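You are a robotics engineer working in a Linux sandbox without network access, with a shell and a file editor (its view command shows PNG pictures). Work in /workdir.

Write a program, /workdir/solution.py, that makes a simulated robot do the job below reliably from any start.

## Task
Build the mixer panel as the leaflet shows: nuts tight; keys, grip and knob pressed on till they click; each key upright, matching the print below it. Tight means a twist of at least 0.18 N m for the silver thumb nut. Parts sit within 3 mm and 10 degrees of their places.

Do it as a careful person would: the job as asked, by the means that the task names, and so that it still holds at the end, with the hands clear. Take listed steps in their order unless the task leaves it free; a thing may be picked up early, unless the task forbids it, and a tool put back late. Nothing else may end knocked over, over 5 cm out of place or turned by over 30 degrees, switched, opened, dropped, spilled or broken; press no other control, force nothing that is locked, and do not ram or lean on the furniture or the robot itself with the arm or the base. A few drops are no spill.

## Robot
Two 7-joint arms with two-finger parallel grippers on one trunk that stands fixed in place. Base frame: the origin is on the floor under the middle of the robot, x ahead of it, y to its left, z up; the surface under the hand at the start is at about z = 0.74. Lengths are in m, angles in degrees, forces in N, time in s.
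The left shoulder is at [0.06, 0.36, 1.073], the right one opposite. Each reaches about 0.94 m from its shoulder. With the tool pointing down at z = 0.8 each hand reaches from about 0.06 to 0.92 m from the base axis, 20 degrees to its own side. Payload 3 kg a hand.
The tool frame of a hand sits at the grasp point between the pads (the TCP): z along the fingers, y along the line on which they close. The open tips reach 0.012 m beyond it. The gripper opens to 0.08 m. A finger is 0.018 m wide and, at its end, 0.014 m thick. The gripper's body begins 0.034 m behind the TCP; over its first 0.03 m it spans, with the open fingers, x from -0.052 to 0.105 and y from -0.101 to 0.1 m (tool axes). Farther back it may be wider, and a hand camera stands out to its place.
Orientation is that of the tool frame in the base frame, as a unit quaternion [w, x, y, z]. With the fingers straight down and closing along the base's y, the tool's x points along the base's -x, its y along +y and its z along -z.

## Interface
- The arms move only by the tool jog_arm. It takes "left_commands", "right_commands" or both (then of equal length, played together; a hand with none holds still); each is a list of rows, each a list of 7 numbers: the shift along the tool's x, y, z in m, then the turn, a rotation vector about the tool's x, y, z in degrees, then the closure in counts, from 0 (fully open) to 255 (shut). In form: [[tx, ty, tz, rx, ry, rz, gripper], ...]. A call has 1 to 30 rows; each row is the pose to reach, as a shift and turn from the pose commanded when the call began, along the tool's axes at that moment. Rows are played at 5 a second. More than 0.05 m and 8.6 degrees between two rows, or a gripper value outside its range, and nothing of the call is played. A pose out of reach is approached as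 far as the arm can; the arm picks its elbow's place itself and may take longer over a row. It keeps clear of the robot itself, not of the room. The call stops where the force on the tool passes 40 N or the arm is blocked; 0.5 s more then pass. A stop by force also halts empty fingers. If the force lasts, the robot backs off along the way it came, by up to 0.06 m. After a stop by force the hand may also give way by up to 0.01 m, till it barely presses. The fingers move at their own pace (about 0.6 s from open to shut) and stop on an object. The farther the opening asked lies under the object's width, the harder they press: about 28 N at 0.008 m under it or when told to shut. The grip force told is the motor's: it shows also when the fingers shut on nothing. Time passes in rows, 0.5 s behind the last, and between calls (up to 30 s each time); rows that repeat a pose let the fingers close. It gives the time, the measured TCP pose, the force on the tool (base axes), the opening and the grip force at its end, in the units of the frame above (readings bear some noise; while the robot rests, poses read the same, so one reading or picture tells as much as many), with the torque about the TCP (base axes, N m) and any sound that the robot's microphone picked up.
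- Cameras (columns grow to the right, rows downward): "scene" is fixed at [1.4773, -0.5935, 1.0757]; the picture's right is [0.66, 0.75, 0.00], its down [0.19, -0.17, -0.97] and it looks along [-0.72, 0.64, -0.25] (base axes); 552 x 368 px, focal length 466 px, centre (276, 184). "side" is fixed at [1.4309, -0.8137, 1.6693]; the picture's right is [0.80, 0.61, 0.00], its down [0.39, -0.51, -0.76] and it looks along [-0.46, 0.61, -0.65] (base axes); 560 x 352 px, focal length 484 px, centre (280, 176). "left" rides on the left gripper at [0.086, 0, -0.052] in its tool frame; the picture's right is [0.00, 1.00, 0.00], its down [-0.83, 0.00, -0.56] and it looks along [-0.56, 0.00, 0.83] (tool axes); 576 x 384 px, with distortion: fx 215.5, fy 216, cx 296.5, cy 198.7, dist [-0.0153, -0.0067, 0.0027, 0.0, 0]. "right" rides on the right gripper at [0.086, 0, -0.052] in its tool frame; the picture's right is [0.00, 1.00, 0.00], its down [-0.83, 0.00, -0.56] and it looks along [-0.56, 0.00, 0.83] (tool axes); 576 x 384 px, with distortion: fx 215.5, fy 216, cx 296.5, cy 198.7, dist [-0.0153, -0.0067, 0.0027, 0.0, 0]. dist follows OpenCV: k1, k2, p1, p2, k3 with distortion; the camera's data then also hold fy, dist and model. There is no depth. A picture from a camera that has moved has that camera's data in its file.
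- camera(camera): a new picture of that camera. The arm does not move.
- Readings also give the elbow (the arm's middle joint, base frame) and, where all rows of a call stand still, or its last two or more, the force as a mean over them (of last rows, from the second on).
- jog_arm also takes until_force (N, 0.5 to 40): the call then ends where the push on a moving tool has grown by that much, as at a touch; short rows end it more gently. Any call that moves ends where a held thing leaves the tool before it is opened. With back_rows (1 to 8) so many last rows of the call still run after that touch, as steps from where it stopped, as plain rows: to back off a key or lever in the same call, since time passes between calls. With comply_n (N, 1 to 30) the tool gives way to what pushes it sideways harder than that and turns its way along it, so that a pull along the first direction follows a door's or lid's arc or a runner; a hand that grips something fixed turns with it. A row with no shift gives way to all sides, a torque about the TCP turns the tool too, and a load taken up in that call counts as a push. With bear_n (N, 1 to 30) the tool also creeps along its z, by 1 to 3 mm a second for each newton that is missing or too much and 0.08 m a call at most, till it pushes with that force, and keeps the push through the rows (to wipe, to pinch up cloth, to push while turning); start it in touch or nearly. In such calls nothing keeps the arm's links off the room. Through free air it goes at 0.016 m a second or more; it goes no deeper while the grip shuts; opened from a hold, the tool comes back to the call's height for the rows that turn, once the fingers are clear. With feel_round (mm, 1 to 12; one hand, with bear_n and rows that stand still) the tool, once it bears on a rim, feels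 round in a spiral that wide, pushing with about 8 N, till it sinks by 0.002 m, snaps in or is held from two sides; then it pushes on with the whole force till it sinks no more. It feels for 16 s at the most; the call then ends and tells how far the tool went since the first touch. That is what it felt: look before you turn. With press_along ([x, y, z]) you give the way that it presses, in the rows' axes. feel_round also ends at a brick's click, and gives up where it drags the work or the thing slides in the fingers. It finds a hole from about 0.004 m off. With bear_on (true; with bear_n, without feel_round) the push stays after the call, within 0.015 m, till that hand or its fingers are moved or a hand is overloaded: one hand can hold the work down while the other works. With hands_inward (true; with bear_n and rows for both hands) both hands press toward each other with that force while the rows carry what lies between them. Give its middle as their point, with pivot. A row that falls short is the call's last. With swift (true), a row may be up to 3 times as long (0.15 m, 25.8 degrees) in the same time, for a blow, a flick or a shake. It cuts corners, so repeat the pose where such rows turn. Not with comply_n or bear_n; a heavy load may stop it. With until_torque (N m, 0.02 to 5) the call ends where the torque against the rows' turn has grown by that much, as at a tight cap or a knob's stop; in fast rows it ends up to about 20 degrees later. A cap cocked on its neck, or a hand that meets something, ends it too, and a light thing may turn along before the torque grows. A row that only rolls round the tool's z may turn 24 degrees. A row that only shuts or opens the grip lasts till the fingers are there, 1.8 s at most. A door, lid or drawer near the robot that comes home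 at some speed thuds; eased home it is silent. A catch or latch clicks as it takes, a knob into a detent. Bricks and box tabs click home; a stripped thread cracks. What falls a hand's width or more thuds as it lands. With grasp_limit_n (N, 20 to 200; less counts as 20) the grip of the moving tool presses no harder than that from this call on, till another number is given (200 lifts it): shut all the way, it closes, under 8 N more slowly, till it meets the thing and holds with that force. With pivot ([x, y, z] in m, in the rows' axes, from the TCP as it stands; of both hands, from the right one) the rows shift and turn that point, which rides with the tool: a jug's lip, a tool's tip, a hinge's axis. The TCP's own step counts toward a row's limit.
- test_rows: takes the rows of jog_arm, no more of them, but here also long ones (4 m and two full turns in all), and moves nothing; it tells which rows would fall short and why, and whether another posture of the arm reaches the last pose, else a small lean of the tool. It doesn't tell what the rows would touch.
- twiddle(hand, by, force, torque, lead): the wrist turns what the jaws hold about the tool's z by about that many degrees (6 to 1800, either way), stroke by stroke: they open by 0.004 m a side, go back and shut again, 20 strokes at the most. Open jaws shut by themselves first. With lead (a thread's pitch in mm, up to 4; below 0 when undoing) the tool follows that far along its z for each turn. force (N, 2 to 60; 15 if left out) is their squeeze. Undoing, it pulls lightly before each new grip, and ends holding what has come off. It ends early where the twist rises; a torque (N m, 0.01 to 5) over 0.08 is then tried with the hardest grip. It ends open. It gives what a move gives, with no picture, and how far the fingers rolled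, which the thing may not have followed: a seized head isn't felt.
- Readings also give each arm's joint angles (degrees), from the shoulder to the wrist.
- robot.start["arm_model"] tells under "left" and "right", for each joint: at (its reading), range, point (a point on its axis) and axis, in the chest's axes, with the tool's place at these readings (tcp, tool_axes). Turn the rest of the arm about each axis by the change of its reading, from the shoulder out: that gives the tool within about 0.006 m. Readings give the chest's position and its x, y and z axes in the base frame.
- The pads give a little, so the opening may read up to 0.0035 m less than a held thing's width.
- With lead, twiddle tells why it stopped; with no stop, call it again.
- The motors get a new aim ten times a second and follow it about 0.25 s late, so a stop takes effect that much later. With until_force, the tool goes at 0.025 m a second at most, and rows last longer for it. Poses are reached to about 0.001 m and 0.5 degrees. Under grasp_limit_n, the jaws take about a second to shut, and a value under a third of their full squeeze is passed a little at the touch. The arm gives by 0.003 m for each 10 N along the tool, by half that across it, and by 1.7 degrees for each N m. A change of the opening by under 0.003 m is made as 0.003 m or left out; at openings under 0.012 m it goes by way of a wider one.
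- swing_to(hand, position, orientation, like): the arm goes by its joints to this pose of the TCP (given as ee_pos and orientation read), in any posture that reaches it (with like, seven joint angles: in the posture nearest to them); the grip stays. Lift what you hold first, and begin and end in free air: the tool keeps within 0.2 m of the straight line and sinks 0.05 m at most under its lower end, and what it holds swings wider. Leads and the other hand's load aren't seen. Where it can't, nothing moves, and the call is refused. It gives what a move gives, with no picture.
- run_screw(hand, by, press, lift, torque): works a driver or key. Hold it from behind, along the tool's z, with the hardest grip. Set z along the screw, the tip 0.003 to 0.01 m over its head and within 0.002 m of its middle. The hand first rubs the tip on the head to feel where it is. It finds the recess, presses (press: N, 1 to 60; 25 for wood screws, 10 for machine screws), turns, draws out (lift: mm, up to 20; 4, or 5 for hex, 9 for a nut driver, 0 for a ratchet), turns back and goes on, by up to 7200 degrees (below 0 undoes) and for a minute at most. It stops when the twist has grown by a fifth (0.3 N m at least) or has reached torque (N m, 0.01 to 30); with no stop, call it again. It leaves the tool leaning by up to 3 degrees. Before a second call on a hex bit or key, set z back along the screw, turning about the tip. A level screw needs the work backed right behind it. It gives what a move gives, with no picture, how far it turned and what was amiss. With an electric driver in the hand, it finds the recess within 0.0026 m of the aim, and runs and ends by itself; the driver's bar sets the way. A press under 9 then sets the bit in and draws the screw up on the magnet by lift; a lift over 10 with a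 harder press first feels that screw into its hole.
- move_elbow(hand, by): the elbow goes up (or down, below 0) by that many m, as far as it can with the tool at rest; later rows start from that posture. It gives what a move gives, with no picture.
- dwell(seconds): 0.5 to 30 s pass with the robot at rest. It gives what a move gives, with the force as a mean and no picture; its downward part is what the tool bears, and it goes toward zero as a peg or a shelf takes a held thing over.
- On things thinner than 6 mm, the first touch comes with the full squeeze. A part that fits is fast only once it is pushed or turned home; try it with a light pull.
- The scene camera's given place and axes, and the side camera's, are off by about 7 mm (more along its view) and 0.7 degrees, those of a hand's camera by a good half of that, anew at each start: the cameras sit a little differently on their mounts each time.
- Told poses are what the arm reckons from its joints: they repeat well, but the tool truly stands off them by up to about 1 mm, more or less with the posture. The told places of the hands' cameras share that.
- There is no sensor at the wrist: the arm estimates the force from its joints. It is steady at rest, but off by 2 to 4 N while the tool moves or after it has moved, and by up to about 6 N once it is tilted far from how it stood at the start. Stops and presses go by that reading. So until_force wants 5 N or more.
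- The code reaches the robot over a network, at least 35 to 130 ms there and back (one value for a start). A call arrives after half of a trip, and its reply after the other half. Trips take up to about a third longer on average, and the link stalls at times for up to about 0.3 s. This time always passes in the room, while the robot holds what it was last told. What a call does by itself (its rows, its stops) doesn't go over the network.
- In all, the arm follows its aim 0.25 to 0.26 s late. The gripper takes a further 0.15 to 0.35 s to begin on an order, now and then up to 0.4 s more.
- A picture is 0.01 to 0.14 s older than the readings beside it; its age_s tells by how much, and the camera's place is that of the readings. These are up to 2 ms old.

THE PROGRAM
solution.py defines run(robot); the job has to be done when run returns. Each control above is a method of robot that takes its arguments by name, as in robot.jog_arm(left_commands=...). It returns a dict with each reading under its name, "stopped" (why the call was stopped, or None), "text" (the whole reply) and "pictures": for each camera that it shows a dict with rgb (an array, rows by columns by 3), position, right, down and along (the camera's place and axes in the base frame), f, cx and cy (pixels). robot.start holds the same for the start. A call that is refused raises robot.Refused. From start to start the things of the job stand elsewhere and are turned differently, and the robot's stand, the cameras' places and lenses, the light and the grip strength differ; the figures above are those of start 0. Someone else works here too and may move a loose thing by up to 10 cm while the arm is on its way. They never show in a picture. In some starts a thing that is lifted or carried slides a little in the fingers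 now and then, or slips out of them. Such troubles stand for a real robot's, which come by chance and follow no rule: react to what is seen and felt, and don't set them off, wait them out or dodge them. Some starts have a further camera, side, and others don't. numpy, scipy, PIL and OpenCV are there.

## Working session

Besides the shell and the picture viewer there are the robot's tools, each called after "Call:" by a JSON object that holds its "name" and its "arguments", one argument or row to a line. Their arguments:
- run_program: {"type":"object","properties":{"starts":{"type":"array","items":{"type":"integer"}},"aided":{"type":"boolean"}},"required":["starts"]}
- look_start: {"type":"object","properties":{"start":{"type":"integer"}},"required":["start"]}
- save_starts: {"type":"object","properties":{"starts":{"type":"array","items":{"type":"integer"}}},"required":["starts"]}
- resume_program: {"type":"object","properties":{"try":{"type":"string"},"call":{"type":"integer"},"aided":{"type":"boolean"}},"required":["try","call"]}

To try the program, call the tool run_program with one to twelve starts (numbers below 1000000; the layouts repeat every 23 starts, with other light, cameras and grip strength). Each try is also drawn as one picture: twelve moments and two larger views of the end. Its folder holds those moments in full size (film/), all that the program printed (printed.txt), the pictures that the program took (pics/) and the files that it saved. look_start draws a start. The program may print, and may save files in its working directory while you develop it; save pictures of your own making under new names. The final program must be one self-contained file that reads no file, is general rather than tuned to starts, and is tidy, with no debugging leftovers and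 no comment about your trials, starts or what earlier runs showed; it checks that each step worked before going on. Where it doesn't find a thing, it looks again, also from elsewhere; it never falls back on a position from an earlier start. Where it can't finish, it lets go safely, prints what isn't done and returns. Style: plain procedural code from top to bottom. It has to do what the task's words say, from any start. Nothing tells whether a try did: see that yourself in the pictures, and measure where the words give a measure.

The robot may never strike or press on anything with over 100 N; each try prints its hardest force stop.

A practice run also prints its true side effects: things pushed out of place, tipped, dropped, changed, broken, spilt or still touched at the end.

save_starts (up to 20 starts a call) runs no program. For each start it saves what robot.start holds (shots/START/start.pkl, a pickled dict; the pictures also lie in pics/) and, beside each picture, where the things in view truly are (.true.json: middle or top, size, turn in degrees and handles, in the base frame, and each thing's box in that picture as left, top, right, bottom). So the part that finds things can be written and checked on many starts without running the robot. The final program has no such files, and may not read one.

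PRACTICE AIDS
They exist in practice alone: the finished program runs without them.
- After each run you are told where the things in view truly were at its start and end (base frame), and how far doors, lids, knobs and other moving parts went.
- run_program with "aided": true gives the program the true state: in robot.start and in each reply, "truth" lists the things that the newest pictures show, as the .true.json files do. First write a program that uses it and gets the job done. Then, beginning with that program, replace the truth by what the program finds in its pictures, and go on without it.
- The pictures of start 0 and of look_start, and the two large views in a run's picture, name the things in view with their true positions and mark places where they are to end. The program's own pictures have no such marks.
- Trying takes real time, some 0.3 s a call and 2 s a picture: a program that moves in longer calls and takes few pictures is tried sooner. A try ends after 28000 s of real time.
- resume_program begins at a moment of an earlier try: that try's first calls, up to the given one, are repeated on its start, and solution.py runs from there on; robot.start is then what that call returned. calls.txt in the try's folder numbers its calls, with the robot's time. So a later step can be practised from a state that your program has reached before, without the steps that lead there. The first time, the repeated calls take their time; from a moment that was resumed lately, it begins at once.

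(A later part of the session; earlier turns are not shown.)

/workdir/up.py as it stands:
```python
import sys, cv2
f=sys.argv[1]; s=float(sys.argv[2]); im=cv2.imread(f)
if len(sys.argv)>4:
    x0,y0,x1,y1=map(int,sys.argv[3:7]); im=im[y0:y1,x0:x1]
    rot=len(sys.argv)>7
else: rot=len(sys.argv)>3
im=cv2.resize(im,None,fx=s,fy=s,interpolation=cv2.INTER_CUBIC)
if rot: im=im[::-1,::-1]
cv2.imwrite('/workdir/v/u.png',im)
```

View /workdir/v/m_side0.png

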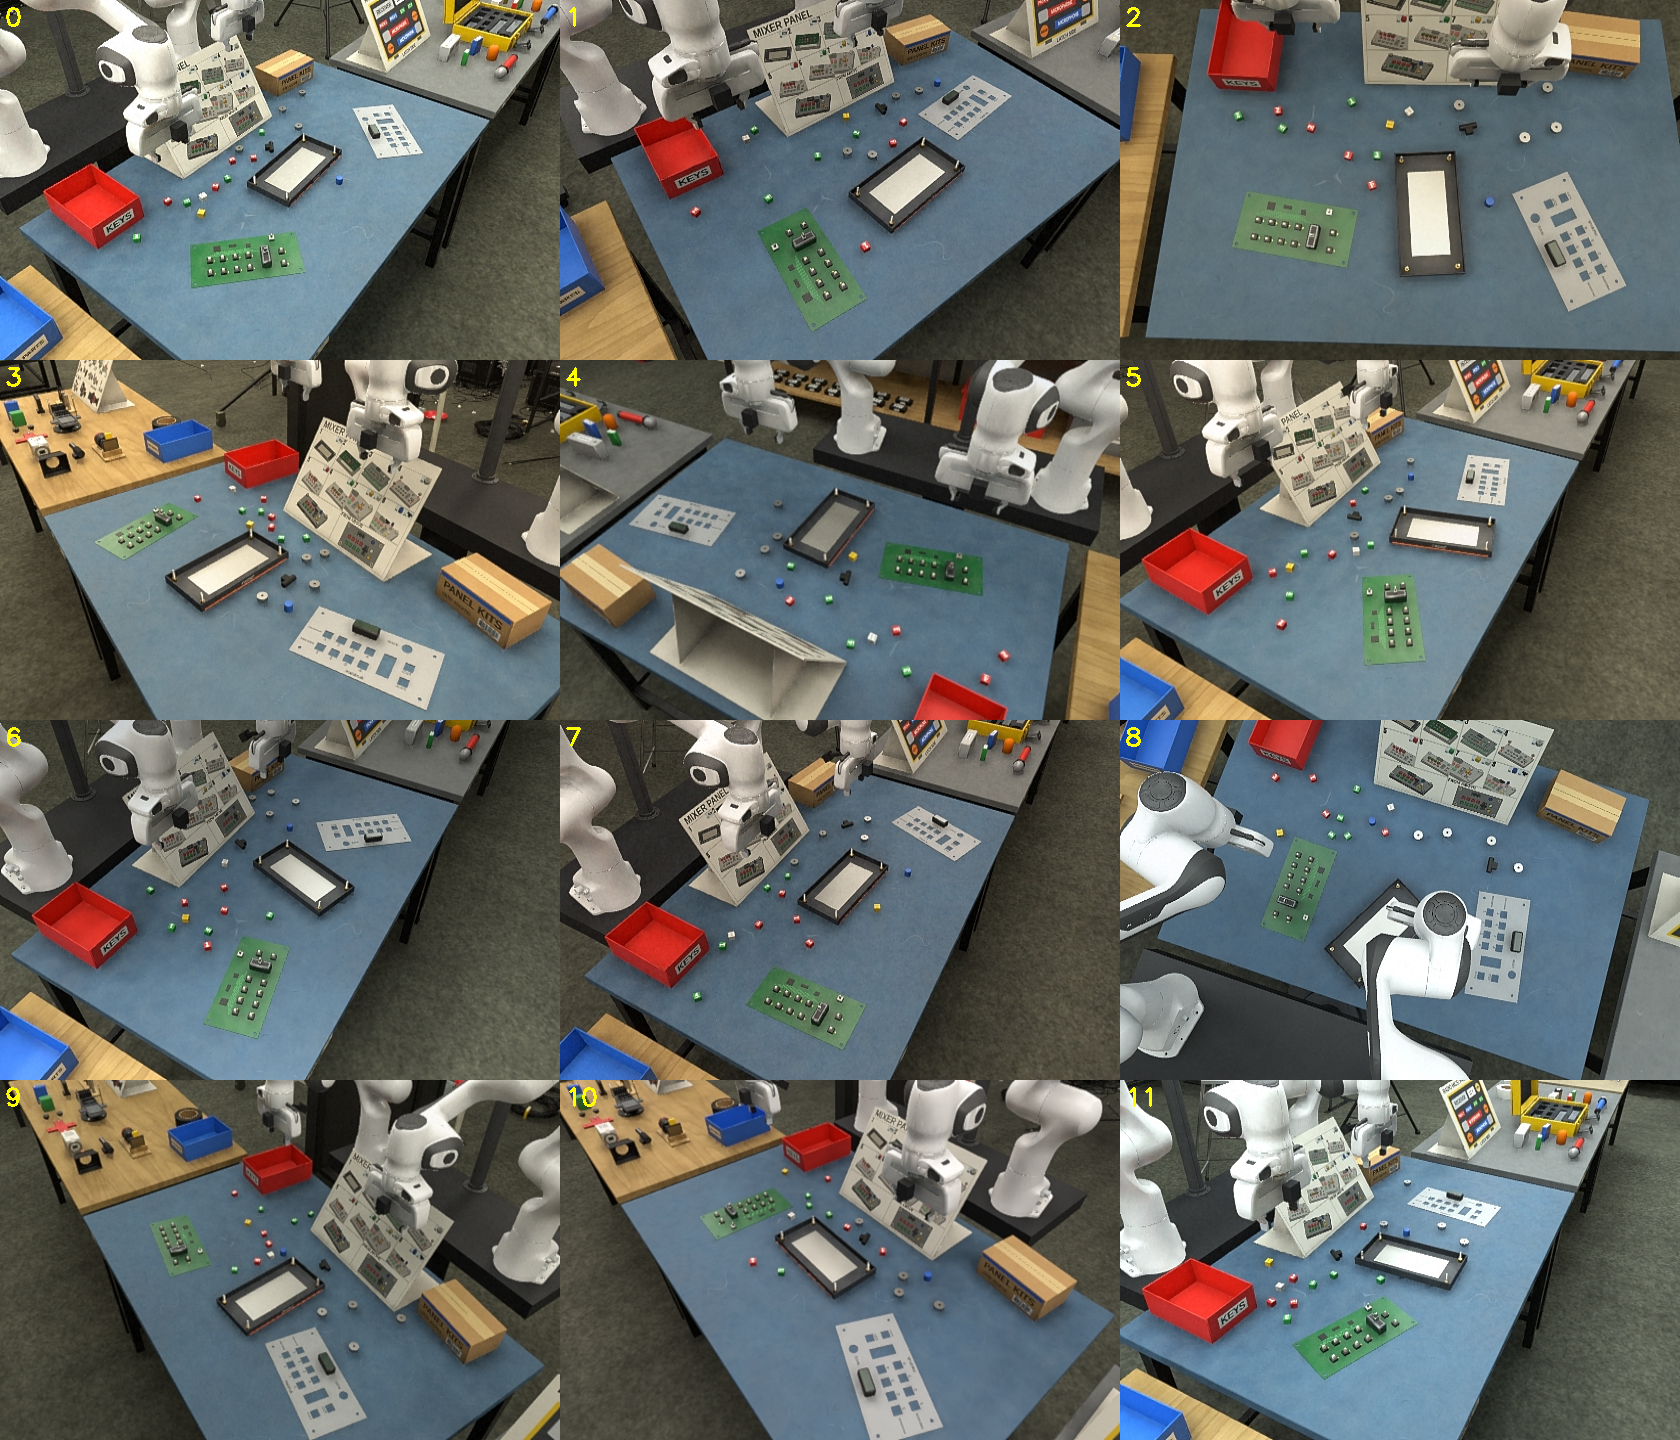

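View /workdir/v/m_side1.png

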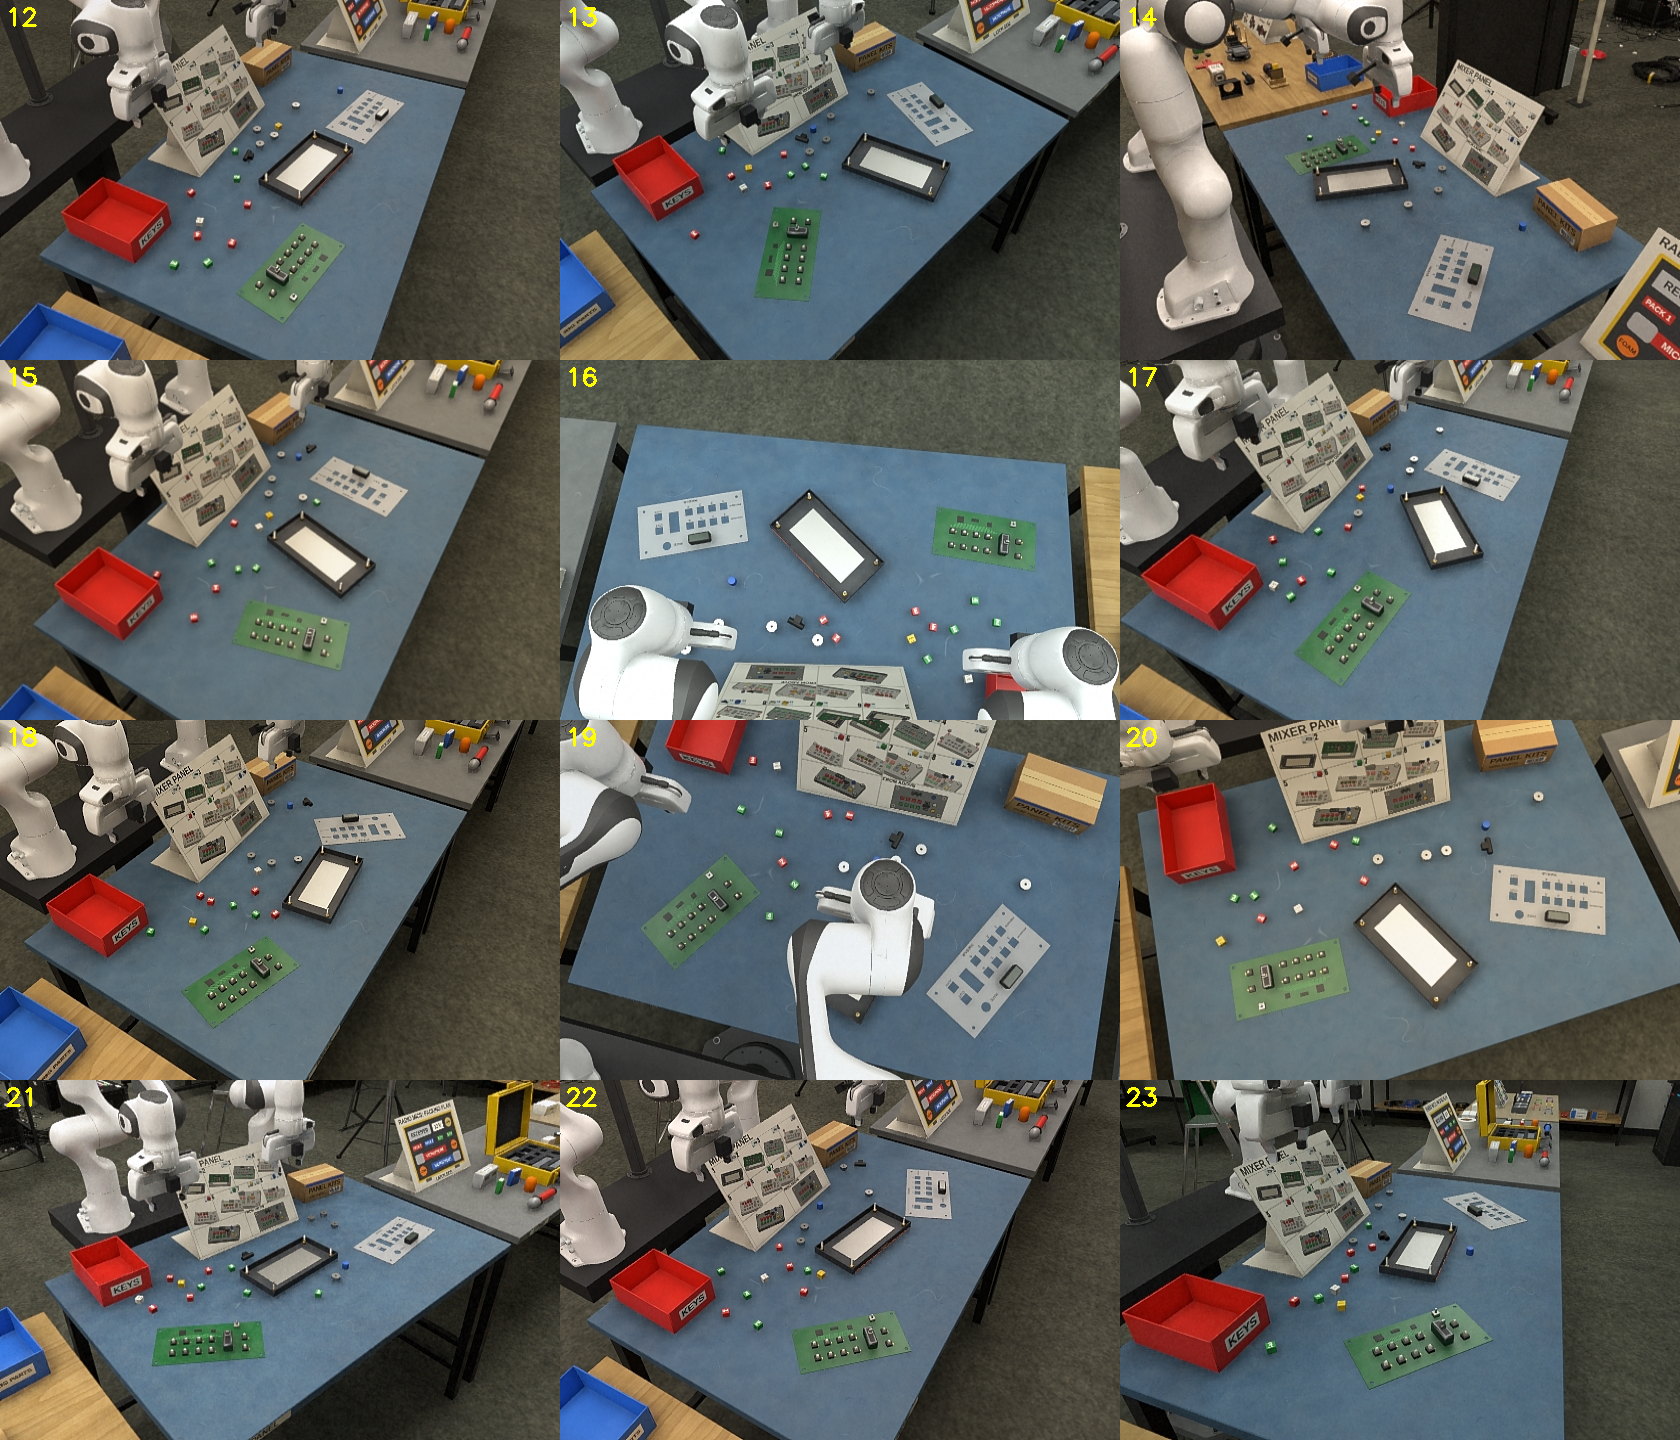

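View /workdir/v/m_right0.png

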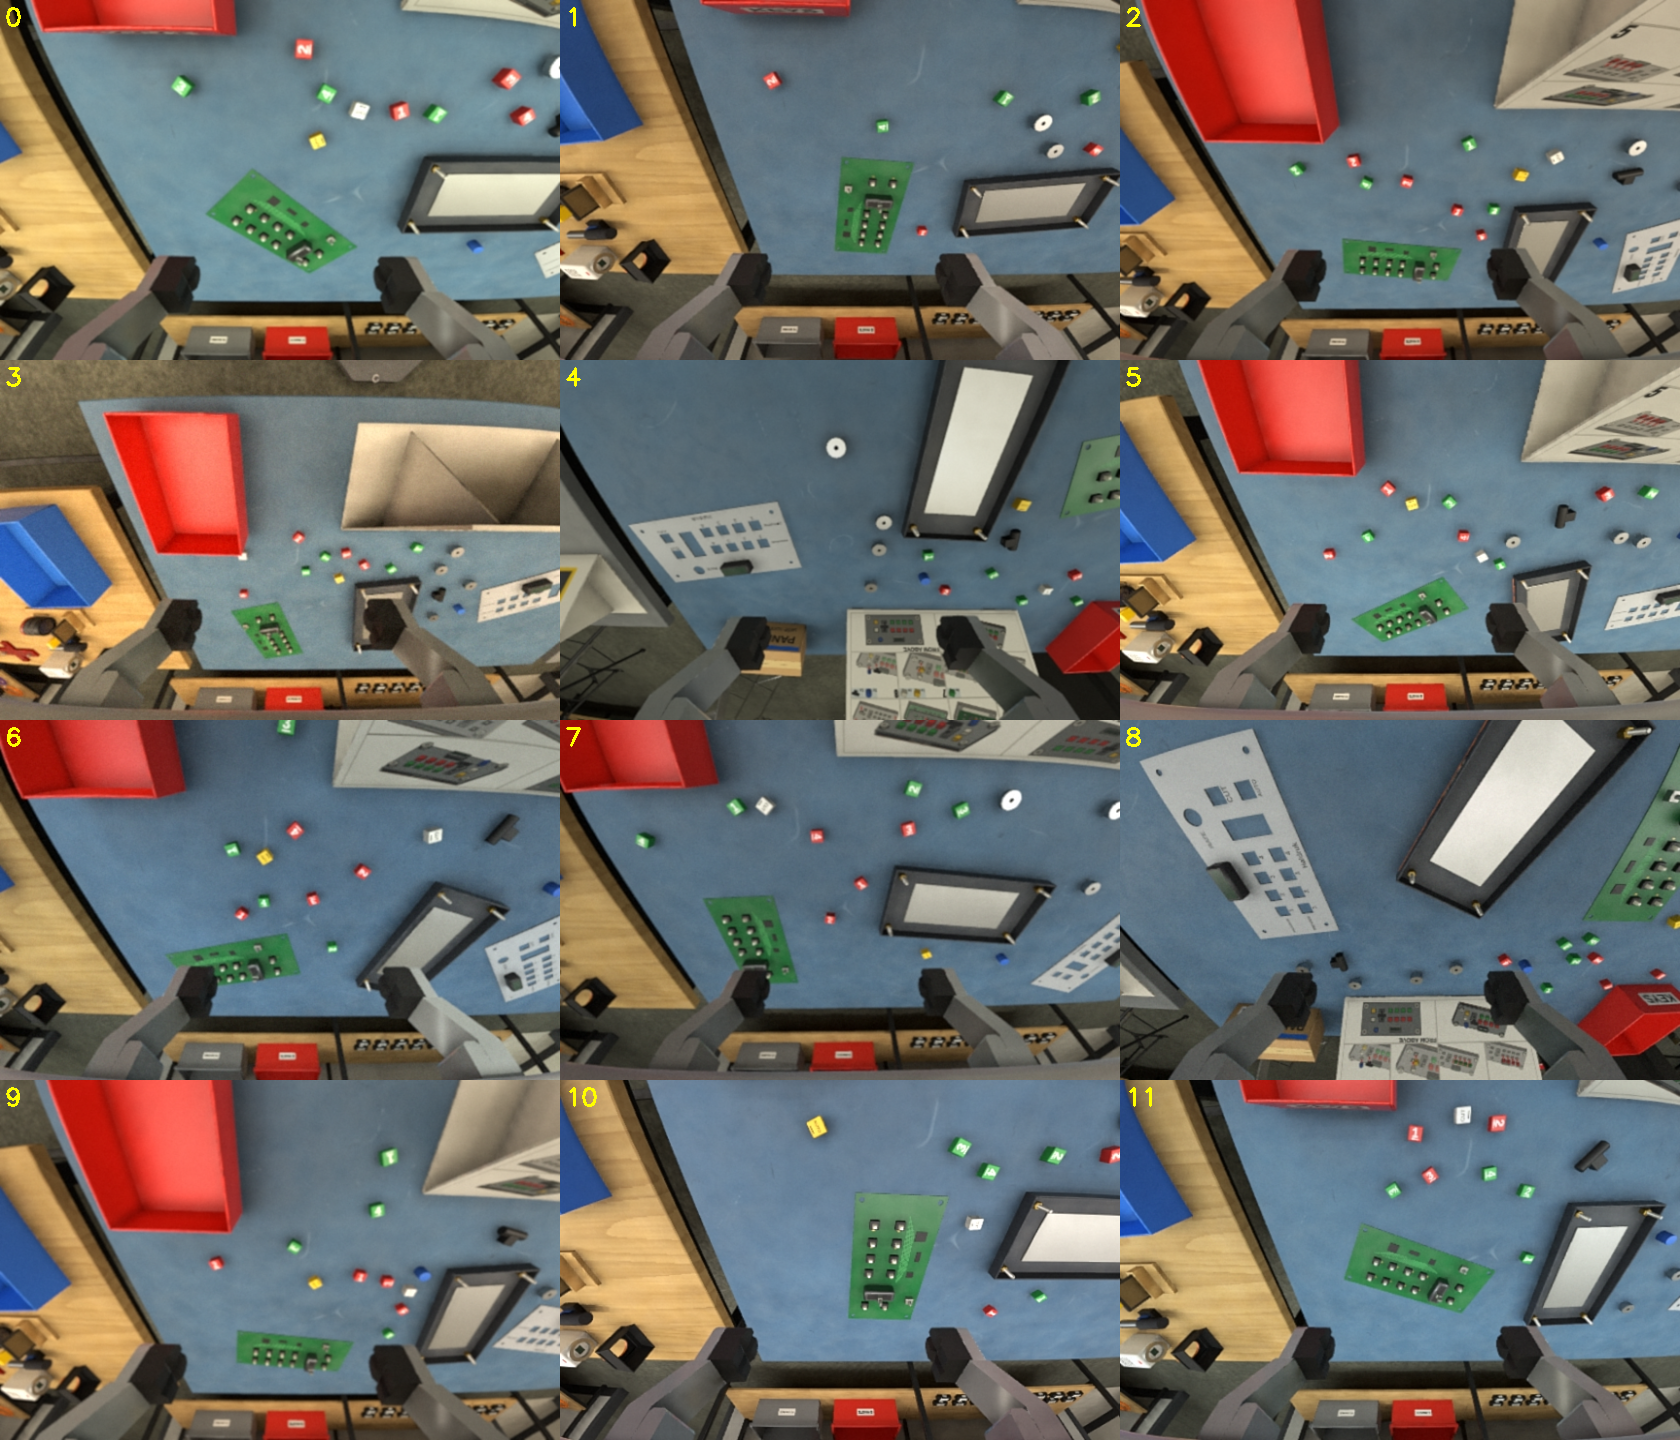

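Call:
{"name": "look_start", "arguments": {
  "start": 2
}}

```text
clock: 0.0
left_ee_pos: [0.6811, 0.1228, 1.0611]
left_orientation: [0.0, 0.0, 1.0, 0.0]
left_wrist_force: [0.0, 0.0, 0.0]
left_torque: [0.0, 0.0, 0.0]
left_opening: 0.0799
left_grip_force: 0.1
left_joint angles: [18.3, 21.1, 3.1, 91.3, -1.2, 67.6, 21.7]
left_elbow: [0.24, 0.296, 1.338]
right_ee_pos: [0.5386, -0.2863, 1.0073]
right_orientation: [0.0, -0.001, 1.0, 0.0]
right_wrist_force: [0.0, 0.0, 0.0]
right_torque: [0.0, 0.0, 0.0]
right_opening: 0.0799
right_grip_force: 0.0
right_joint angles: [4.2, -6.2, 4.5, 135.9, 0.6, 50.3, 8.2]
right_elbow: [0.1069, -0.3499, 1.3958]
chest position: [-0.0003, 0.0001, 1.0728]
chest axes: [[1.0, 0.0004, 0.0], [-0.0004, 1.0, 0.0], [0.0, 0.0, 1.0]]
pictures: runs/003_start2/pics/000_scene.png, runs/003_start2/pics/000_right.png, runs/003_start2/pics/000_left.png, runs/003_start2/pics/000_side.png
```

```bash
cd /workdir; ls . runs runs/*
```

```text
.:
pics
runs
shots
start0
up.py
v

runs:
003_start2

runs/003_start2:
pics
```

View /workdir/runs/003_start2/pics/000_side.png

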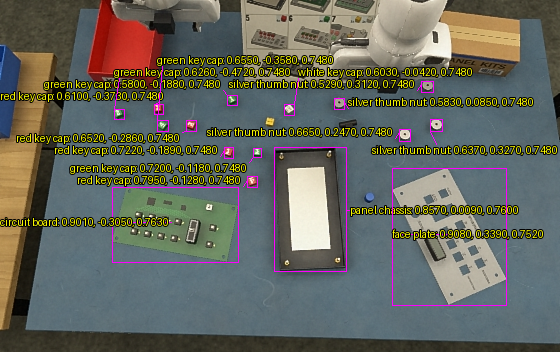

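```bash
cd /workdir; cat > lib0.py <<'E'
import numpy as np, pickle, time
from scipy.spatial.transform import Rotation as Rot
S={}
def qR(q): return Rot.from_quat([q[1],q[2],q[3],q[0]]).as_matrix()
def Rq(R):
    x,y,z,w=Rot.from_matrix(R).as_quat(); return [float(w),float(x),float(y),float(z)]
def down(yaw,pitch=0):
    # yaw: direction in which the camera looks ahead (tool -x); pitch>0: camera looks more steeply down
    return Rot.from_euler('z',yaw,degrees=True).as_matrix()@np.diag([-1.,1,-1])@Rot.from_euler('y',pitch,degrees=True).as_matrix()
def upd(r):
    S['r']=r; return r
def pose(h): return np.array(S['r'][h+'_ee_pos']),qR(S['r'][h+'_orientation'])
def move(robot,h,p,R,grip=0,step=0.04,**kw):
    p=np.array(p,float)
    for _ in range(4):
        p0,R0=pose(h)
        d=R0.T@(p-p0); rv=np.degrees(Rot.from_matrix(R0.T@R).as_rotvec())
        n=max(1,int(np.ceil(max(np.linalg.norm(d)/step,np.linalg.norm(rv)/8))))
        rows=[[*(d*k/n),*(rv*k/n),grip] for k in range(1,min(n,30)+1)]
        r=upd(robot.jog_arm(**{h+'_commands':[[float(x) for x in q] for q in rows]},**kw))
        if n<=30 or r['stopped']: break
    p1,R1=pose(h)
    print('move',h,np.round(p,4),'err',np.round((p1-p)*1000,1),round(np.degrees(Rot.from_matrix(R1.T@R).magnitude()),2),r['stopped'],list(r['pictures']),r['clock'],r[h+'_joint angles'])
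    return r
CAM=np.array([0.086,0,-0.052]); AL=np.array([-0.56,0,0.83])
def view(robot,h,target,dist,yaw,pitch,name=None):
    R=down(yaw,pitch)
    c=np.array(target)-dist*(R@AL)
    move(robot,h,c-R@CAM,R)
    return snap(robot,h,name)
def snap(robot,cam,name=None):
    r=upd(robot.camera(camera=cam))
    if name: pickle.dump(r,open(name+'.pkl','wb'))
    return r
E
cat lib0.py > solution.py; cat >> solution.py <<'E'
def run(robot):
    upd(robot.start)
    print([a for a in dir(robot) if not a.startswith('__')])
    r=move(robot,'left',[0.5,0.35,1.05],down(0))
    print(r['text']); print(r.keys())
    move(robot,'right',[0.6,-0.25,1.05],down(0))
    r=snap(robot,'right','a0'); print(r['text'])
    for i,(y,z) in enumerate([(-0.25,0.95),(-0.35,0.97),(-0.15,0.97),(-0.35,0.88),(-0.15,0.88)]):
        move(robot,'right',[0.72,y,z],down(0,-40))
        snap(robot,'right',f'l{i}')
    move(robot,'right',[0.6,-0.25,1.0],down(0))
    view(robot,'right',[0.506,-0.232,0.76],0.22,0,30,'ch')
    move(robot,'right',[0.6,-0.5,1.0],down(0))
    view(robot,'right',[0.679,-0.664,0.75],0.2,0,30,'pl')
    view(robot,'left',[0.518,0.089,0.75],0.2,0,30,'bo')
E
```

```text
(no output)
```

```bash
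cd /workdir; python3 up.py shots/4/pics/000_right.png 2.5; cat shots/4/pics/000_right.json; python3 - <<'E'
import json
for t in json.load(open('/workdir/shots/4/pics/000_side.true.json'))['things']: print(t)
E
```

```text
{"position": [0.4524, -0.4082, 1.0826], "right": [0.0004, 1.0, 0.0009], "down": [0.8271, -0.0008, 0.562], "along": [0.562, 0.0006, -0.8272], "f": 215.5, "cx": 296.5, "cy": 198.7, "fy": 216.0, "dist": [-0.0153, -0.0067, 0.0027, 0.0, 0], "model": "radial", "age_s": 0.032}{'name': 'panel chassis', 'centre': [0.506, -0.232, 0.76], 'size': [0.29, 0.15, 0.041], 'yaw': 177.0, 'tilt': 0, 'foot_top_z': [0.74, 0.781], 'box': [223, 125, 315, 204]}
{'name': 'circuit board', 'centre': [0.518, 0.089, 0.763], 'size': [0.276, 0.136, 0.046], 'yaw': 104.0, 'tilt': 0, 'foot_top_z': [0.74, 0.786], 'box': [318, 178, 423, 231]}
{'name': 'face plate', 'centre': [0.679, -0.664, 0.752], 'size': [0.29, 0.15, 0.025], 'yaw': -82.0, 'tilt': 0, 'foot_top_z': [0.74, 0.765], 'box': [69, 132, 176, 183]}
{'name': 'silver thumb nut', 'centre': [0.678, -0.354, 0.748], 'size': [0.026, 0.026, 0.017], 'yaw': -18.0, 'tilt': 0, 'foot_top_z': [0.74, 0.757], 'box': [200, 181, 210, 190]}
{'name': 'silver thumb nut', 'centre': [0.619, -0.351, 0.748], 'size': [0.026, 0.026, 0.017], 'yaw': 152.0, 'tilt': 0, 'foot_top_z': [0.74, 0.757], 'box': [213, 169, 222, 178]}
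{'name': 'silver thumb nut', 'centre': [0.497, -0.428, 0.748], 'size': [0.026, 0.026, 0.017], 'yaw': -134.0, 'tilt': 0, 'foot_top_z': [0.74, 0.757], 'box': [214, 137, 223, 145]}
{'name': 'silver thumb nut', 'centre': [0.781, -0.364, 0.748], 'size': [0.026, 0.026, 0.017], 'yaw': -54.0, 'tilt': 0, 'foot_top_z': [0.74, 0.757], 'box': [175, 204, 186, 214]}
{'name': 'red key cap', 'centre': [0.751, 0.075, 0.748], 'size': [0.018, 0.018, 0.016], 'yaw': -149.0, 'tilt': 0, 'foot_top_z': [0.74, 0.756], 'box': [332, 260, 341, 270]}
{'name': 'red key cap', 'centre': [0.702, 0.319, 0.748], 'size': [0.018, 0.018, 0.016], 'yaw': -34.0, 'tilt': 0, 'foot_top_z': [0.74, 0.756], 'box': [438, 284, 450, 296]}
{'name': 'red key cap', 'centre': [0.795, -0.199, 0.748], 'size': [0.018, 0.018, 0.016], 'yaw': 82.0, 'tilt': 0, 'foot_top_z': [0.74, 0.756], 'box': [225, 231, 235, 242]}
{'name': 'red key cap', 'centre': [0.777, 0.294, 0.748], 'size': [0.018, 0.018, 0.016], 'yaw': -88.0, 'tilt': 0, 'foot_top_z': [0.74, 0.756], 'box': [419, 307, 431, 319]}
{'name': 'green key cap', 'centre': [0.696, -0.257, 0.748], 'size': [0.018, 0.018, 0.016], 'yaw': 10.0, 'tilt': 0, 'foot_top_z': [0.74, 0.756], 'box': [227, 198, 235, 207]}
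{'name': 'green key cap', 'centre': [0.746, -0.111, 0.748], 'size': [0.018, 0.018, 0.016], 'yaw': -139.0, 'tilt': 0, 'foot_top_z': [0.74, 0.756], 'box': [265, 230, 273, 240]}
{'name': 'green key cap', 'centre': [0.838, 0.134, 0.748], 'size': [0.018, 0.018, 0.016], 'yaw': -138.0, 'tilt': 0, 'foot_top_z': [0.74, 0.756], 'box': [341, 299, 352, 311]}
{'name': 'green key cap', 'centre': [0.833, -0.007, 0.748], 'size': [0.018, 0.018, 0.016], 'yaw': -163.0, 'tilt': 0, 'foot_top_z': [0.74, 0.756], 'box': [286, 273, 295, 283]}
{'name': 'white key cap', 'centre': [0.796, 0.032, 0.748], 'size': [0.018, 0.018, 0.016], 'yaw': -180.0, 'tilt': 0, 'foot_top_z': [0.74, 0.756], 'box': [307, 267, 317, 278]}
```

View /workdir/v/u.png

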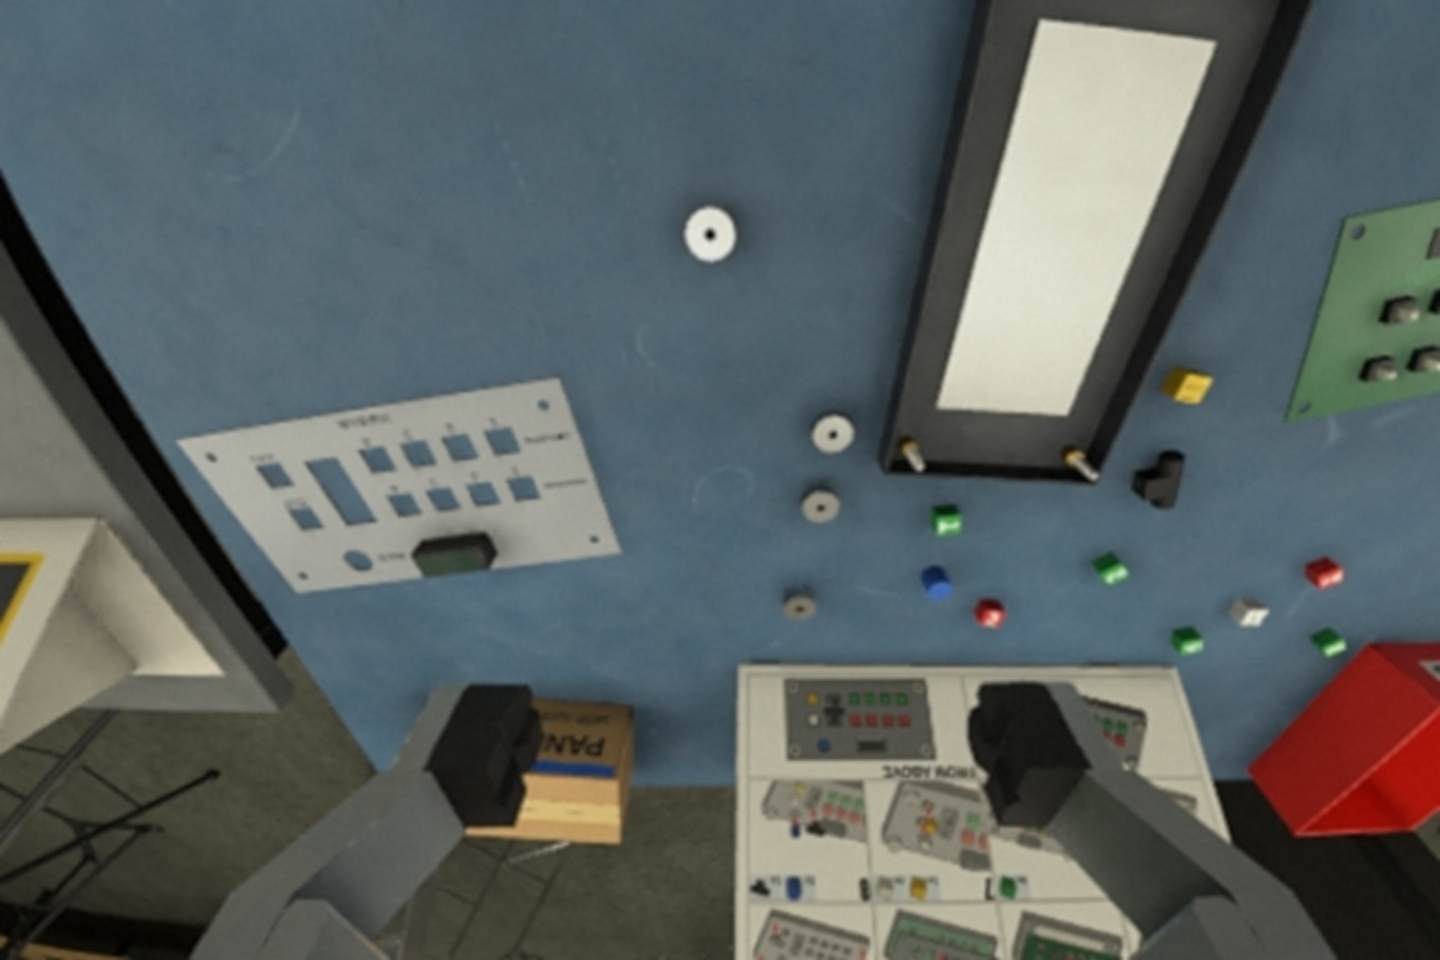

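```bash
cd /workdir; cat lib0.py > solution.py; cat >> solution.py <<'E'
def run(robot):
    upd(robot.start)
    print([a for a in dir(robot) if not a.startswith('__')])
    r=move(robot,'left',[0.5,0.35,1.05],down(0))
    print(r['text']); print(r.keys())
    move(robot,'right',[0.6,-0.25,1.05],down(0))
    r=snap(robot,'right','a0'); print(r['text'])
    for i,(x,y,z) in enumerate([(0.78,-0.22,1.0),(0.93,-0.33,1.02),(0.93,-0.13,1.02),(0.89,-0.13,0.93),(0.89,-0.33,0.93),(0.86,-0.33,0.86),(0.86,-0.13,0.86)]):
        move(robot,'right',[x,y,z],down(0,-25))
        snap(robot,'right',f'l{i}')
    move(robot,'right',[0.6,-0.25,1.0],down(0))
    view(robot,'right',[0.506,-0.232,0.76],0.22,0,30,'ch')
    view(robot,'right',[0.64,-0.13,0.75],0.15,0,20,'gr')
    view(robot,'right',[0.73,-0.25,0.75],0.15,0,20,'kn')
    move(robot,'right',[0.6,-0.5,1.0],down(0))
    view(robot,'right',[0.679,-0.664,0.75],0.17,0,20,'pl')
    view(robot,'left',[0.518,0.089,0.75],0.19,0,25,'bo')
    view(robot,'left',[0.78,0.05,0.75],0.16,0,20,'ky')
E
```

```text
(no output)
```

Call:
{"name": "run_program", "arguments": {
  "starts": [4],
  "aided": true
}}

```text
start 4: the program crashed; ended at 4 s after 3 calls; force stops 0; side effects: none; picture: runs/004_start4/film.png
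truly, at the start (base frame, m): panel chassis middle [0.506, -0.232, 0.76], turned 177.0 degrees; circuit board middle [0.518, 0.089, 0.763], turned 104.0 degrees; face plate middle [0.679, -0.664, 0.752], turned -82.0 degrees; silver thumb nut middle [0.678, -0.354, 0.748], turned -18.0 degrees; silver thumb nut middle [0.619, -0.351, 0.748], turned 152.0 degrees; silver thumb nut middle [0.497, -0.428, 0.748], turned -134.0 degrees; silver thumb nut middle [0.781, -0.364, 0.748], turned -54.0 degrees; red key cap middle [0.751, 0.075, 0.748], turned -149.0 degrees; red key cap middle [0.702, 0.319, 0.748], turned -34.0 degrees; red key cap middle [0.795, -0.199, 0.748], turned 82.0 degrees; red key cap middle [0.777, 0.294, 0.748], turned -88.0 degrees; green key cap middle [0.696, -0.257, 0.748], turned 10.0 degrees; green key cap middle [0.746, -0.111, 0.748], turned -139.0 degrees; green key cap middle [0.838, 0.134, 0.748], turned -138.0 degrees; green key cap middle [0.833, -0.007, 0.748], turned -163.0 degrees; white key cap middle [0.796, 0.032, 0.748], turned -180.0 degrees
truly, at the end (base frame, m): panel chassis middle [0.506, -0.232, 0.76], turned 177.0 degrees; circuit board middle [0.518, 0.089, 0.763], turned 104.0 degrees; face plate middle [0.679, -0.664, 0.752], turned -82.0 degrees; silver thumb nut middle [0.678, -0.354, 0.748], turned -18.0 degrees; silver thumb nut middle [0.619, -0.351, 0.748], turned 152.0 degrees; silver thumb nut middle [0.497, -0.428, 0.748], turned -134.0 degrees; silver thumb nut middle [0.781, -0.364, 0.748], turned -54.0 degrees; red key cap middle [0.751, 0.075, 0.748], turned -149.0 degrees; red key cap middle [0.702, 0.319, 0.748], turned -34.0 degrees; red key cap middle [0.795, -0.199, 0.748], turned 82.0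 degrees; red key cap middle [0.777, 0.294, 0.748], turned -88.0 degrees; green key cap middle [0.696, -0.257, 0.748], turned 10.0 degrees; green key cap middle [0.746, -0.111, 0.748], turned -139.0 degrees; green key cap middle [0.838, 0.134, 0.748], turned -138.0 degrees; green key cap middle [0.833, -0.007, 0.748], turned -163.0 degrees; white key cap middle [0.796, 0.032, 0.748], turned -180.0 degrees
['Refused', '_answer', '_n', 'start']
move left [0.5  0.35 1.05] err [ 0.   0.6 -0.2] 0.23 None [] 1.8 [8.5, -17.3, -7.0, 140.5, -2.3, 56.6, 3.0]
clock: 1.8
left_ee_pos: [0.5, 0.3506, 1.0498]
left_orientation: [0.0, 0.0, 1.0, -0.002]
left_wrist_force: [-0.4, -0.8, -2.4]
left_torque: [0.09, -0.19, -0.06]
left_opening: 0.08
left_grip_force: 0.2
left_joint angles: [8.5, -17.3, -7.0, 140.5, -2.3, 56.6, 3.0]
left_elbow: [0.0462, 0.3721, 1.399]
right_ee_pos: [0.539, -0.4089, 1.0297]
right_orientation: [0.0, 0.0, 1.0, 0.0]
right_wrist_force: [-0.1, -0.3, 0.0]
right_torque: [-0.06, 0.09, 0.09]
right_opening: 0.08
right_grip_force: 0.0
right_joint angles: [-6.4, -8.5, 0.5, 134.8, 0.1, 53.7, -5.9]
right_elbow: [0.0949, -0.3629, 1.3979]
left joints allow a turn about the tool's z of: [250.0, -120.0]
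chest position: [0.0002, -0.0001, 1.0731]
chest axes: [[1.0, 0.0001, -0.0002], [-0.0001, 1.0, 0.0002], [0.0002, -0.0002, 1.0]]
dict_keys(['stopped', 'text', 'clock', 'left_ee_pos', 'left_orientation', 'left_wrist_force', 'left_torque', 'left_opening', 'left_grip_force', 'left_joint angles', 'left_elbow', 'right_ee_pos', 'right_orientation', 'right_wrist_force', 'right_torque', 'right_opening', 'right_grip_force', 'right_joint angles', 'right_elbow', "left joints allow a turn about the tool's z of", 'chest position', 'chest axes', 'truth', 'pictures'])
move right [ 0.6  -0.25  1.05] err [-0.6  0.5  0.7] 0.16 None [] 3.5 [1.9, 1.8, 9.8, 119.5, -0.5, 58.8, 12.0]
taken
Traceback (most recent call last):
  File "solution.py", line 43, in run
    move(robot,'right',[x,y,z],down(0,-25))
    ~~~~^^^^^^^^^^^^^^^^^^^^^^^^^^^^^^^^^^^
  File "solution.py", line 16, in move
    p0,R0=pose(h)
          ~~~~^^^
  File "solution.py", line 12, in pose
    def pose(h): return np.array(S['r'][h+'_ee_pos']),qR(S['r'][h+'_orientation'])
                                 ~~~~~~^^^^^^^^^^^^^
KeyError: 'right_ee_pos'
```

```bash
cd /workdir; sed -i 's/    r=upd(robot.camera(camera=cam))/    r=robot.camera(camera=cam)/' lib0.py solution.py; sed -i "s/    print(r\['text'\]); print(r.keys())//" solution.py
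```

```text
(no output)
```

Call:
{"name": "run_program", "arguments": {
  "starts": [4],
  "aided": true
}}

```text
start 4: the program ran to its end; ended at 35 s after 31 calls; force stops 0; side effects: none; picture: runs/005_start4/film.png
truly, at the start (base frame, m): panel chassis middle [0.506, -0.232, 0.76], turned 177.0 degrees; circuit board middle [0.518, 0.089, 0.763], turned 104.0 degrees; face plate middle [0.679, -0.664, 0.752], turned -82.0 degrees; silver thumb nut middle [0.678, -0.354, 0.748], turned -18.0 degrees; silver thumb nut middle [0.619, -0.351, 0.748], turned 152.0 degrees; silver thumb nut middle [0.497, -0.428, 0.748], turned -134.0 degrees; silver thumb nut middle [0.781, -0.364, 0.748], turned -54.0 degrees; red key cap middle [0.751, 0.075, 0.748], turned -149.0 degrees; red key cap middle [0.702, 0.319, 0.748], turned -34.0 degrees; red key cap middle [0.795, -0.199, 0.748], turned 82.0 degrees; red key cap middle [0.777, 0.294, 0.748], turned -88.0 degrees; green key cap middle [0.696, -0.257, 0.748], turned 10.0 degrees; green key cap middle [0.746, -0.111, 0.748], turned -139.0 degrees; green key cap middle [0.838, 0.134, 0.748], turned -138.0 degrees; green key cap middle [0.833, -0.007, 0.748], turned -163.0 degrees; white key cap middle [0.796, 0.032, 0.748], turned -180.0 degrees
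truly, at the end (base frame, m): panel chassis middle [0.506, -0.232, 0.76], turned 177.0 degrees; circuit board middle [0.518, 0.089, 0.763], turned 104.0 degrees; face plate middle [0.679, -0.664, 0.752], turned -82.0 degrees; silver thumb nut middle [0.678, -0.354, 0.748], turned -18.0 degrees; silver thumb nut middle [0.619, -0.351, 0.748], turned 152.0 degrees; silver thumb nut middle [0.497, -0.428, 0.748], turned -134.0 degrees; silver thumb nut middle [0.781, -0.364, 0.748], turned -54.0 degrees; red key cap middle [0.751, 0.075, 0.748], turned -149.0 degrees; red key cap middle [0.702, 0.319, 0.748], turned -34.0 degrees; red key cap middle [0.795, -0.199, 0.748], turned 82.0 degrees; red key cap middle [0.777, 0.294, 0.748], turned -88.0 degrees; green key cap middle [0.696, -0.257, 0.748], turned 10.0 degrees; green key cap middle [0.746, -0.111, 0.748], turned -139.0 degrees; green key cap middle [0.838, 0.134, 0.748], turned -138.0 degrees; green key cap middle [0.833, -0.007, 0.748], turned -163.0 degrees; white key cap middle [0.796, 0.032, 0.748], turned -180.0 degrees
['Refused', '_answer', '_n', 'start']
move left [0.5  0.35 1.05] err [ 0.   0.6 -0.2] 0.23 None [] 1.8 [8.5, -17.3, -7.0, 140.5, -2.3, 56.6, 3.0]
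move right [ 0.6  -0.25  1.05] err [-0.6  0.5  0.7] 0.16 None [] 3.5 [1.9, 1.8, 9.8, 119.5, -0.5, 58.8, 12.0]
taken
move right [ 0.78 -0.22  1.  ] err [0.9 0.3 0.9] 0.12 None [] 5.2 [6.2, 26.4, 5.6, 100.9, -14.5, 28.9, 21.8]
move right [ 0.93 -0.33  1.02] err [-0.9 -0.7 -0.2] 0.26 None [] 7.0 [-1.4, 57.1, 7.3, 46.1, -8.1, 52.1, 4.6]
move right [ 0.93 -0.13  1.02] err [ -1.7 -89.4  -0.9] 0.29 None [] 8.7 [8.7, 67.8, 4.6, 26.6, -9.5, 61.1, 12.6]
move right [ 0.89 -0.13  0.93] err [-0.3 -0.3 -0.1] 0.37 None [] 10.4 [18.2, 58.7, -3.2, 55.8, -6.8, 41.7, 21.5]
move right [ 0.89 -0.33  0.93] err [1.5 1.3 0. ] 0.31 None [] 12.9 [1.5, 50.1, 1.1, 71.6, -2.6, 33.5, 3.6]
move right [ 0.86 -0.33  0.86] err [ 0.2 -0.6 -0.1] 0.27 None [] 15.0 [1.5, 50.4, 0.7, 82.5, -2.9, 22.1, 4.0]
move right [ 0.86 -0.13  0.86] err [ 0.9 -1.3 -0.6] 0.4 None [] 16.9 [20.6, 57.6, -6.0, 68.7, -5.6, 30.3, 23.2]
move right [ 0.6  -0.25  1.  ] err [-0.5 -0.1 -1.3] 0.5 None [] 19.3 [13.8, 5.0, -2.4, 123.7, 0.6, 50.9, 11.0]
move right [ 0.5391 -0.232   0.8917] err [-0.3 -0.3  1.1] 0.47 None [] 20.8 [13.3, 21.9, -0.5, 114.3, 6.3, 73.4, 9.2]
move right [ 0.6667 -0.13    0.8174] err [-0.2 -0.7  0.2] 0.3 None [] 22.6 [17.9, 47.1, 1.4, 83.4, 6.0, 68.8, 15.9]
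move right [ 0.7567 -0.25    0.8174] err [ 0.3 -0.8 -0.1] 0.23 None [] 24.1 [8.9, 61.0, -1.4, 57.7, 4.2, 81.1, 6.6]
move right [ 0.6 -0.5  1. ] err [-1.2  1.9  0.6] 0.54 None [] 26.6 [-2.1, 5.9, -12.5, 122.4, 1.5, 51.4, -15.2]
move right [ 0.7008 -0.664   0.8369] err [ 0.4 -0.3 -1.5] 0.53 None [] 28.9 [-15.7, 59.8, -13.2, 58.9, 3.4, 80.7, -25.8]
move left [0.5442 0.089  0.8544] err [0.1 1.1 0.6] 0.24 None [] 32.2 [20.4, 30.5, 6.0, 107.0, 8.7, 65.5, 21.0]
move left [0.8043 0.05   0.8272] err [-75.8  11.2   7. ] 1.45 None [] 35.3 [20.7, 76.5, 3.9, 27.1, 4.2, 96.3, 21.8]
```

```bash
cd /workdir; ls runs/005*/ runs/005*/pics; cat runs/005*/calls.txt | cut -c1-200 | head
```

```text
runs/005_start4/:
a0.pkl
bo.pkl
calls.txt
ch.pkl
film
film.png
gr.pkl
kn.pkl
ky.pkl
l0.pkl
l1.pkl
l2.pkl
l3.pkl
l4.pkl
l5.pkl
l6.pkl
pics
pl.pkl
printed.txt
solution.py

runs/005_start4/pics:
000_left.json
000_left.png
000_right.json
000_right.png
000_scene.json
000_scene.png
000_side.json
000_side.png
003_right.json
003_right.png
006_right.json
006_right.png
008_right.json
008_right.png
010_right.json
010_right.png
013_right.json
013_right.png
015_right.json
015_right.png
017_right.json
017_right.png
020_right.json
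020_right.png
023_right.json
023_right.png
026_right.json
026_right.png
028_right.json
028_right.png
032_right.json
032_right.png
034_left.json
034_left.png
037_left.json
037_left.png
1 1.8 s jog_arm
2 3.5 s jog_arm
3 3.6 s camera
4 5.2 s jog_arm
5 5.3 s camera
6 7.0 s jog_arm
7 7.1 s camera
8 8.7 s jog_arm
9 8.8 s camera
10 10.4 s jog_arm
```

```bash
cd /workdir; python3 - <<'E'
import cv2,numpy as np
d='runs/005_start4/pics/'
L=[cv2.resize(cv2.imread(d+f'{n}_right.png')[::-1,::-1],None,fx=1.6,fy=1.6,interpolation=cv2.INTER_CUBIC) for n in ['010','008','013','015','020','017']]
cv2.imwrite('v/a.png',np.vstack([np.hstack(L[i:i+2]) for i in (0,2,4)]))
L=[cv2.resize(cv2.imread(d+f'{n}.png')[::-1,::-1],None,fx=1.6,fy=1.6,interpolation=cv2.INTER_CUBIC) for n in ['023_right','026_right','028_right','032_right','034_left','037_left']]
cv2.imwrite('v/b.png',np.vstack([np.hstack(L[i:i+2]) for i in (0,2,4)]))
E
```

```text
(no output)
```

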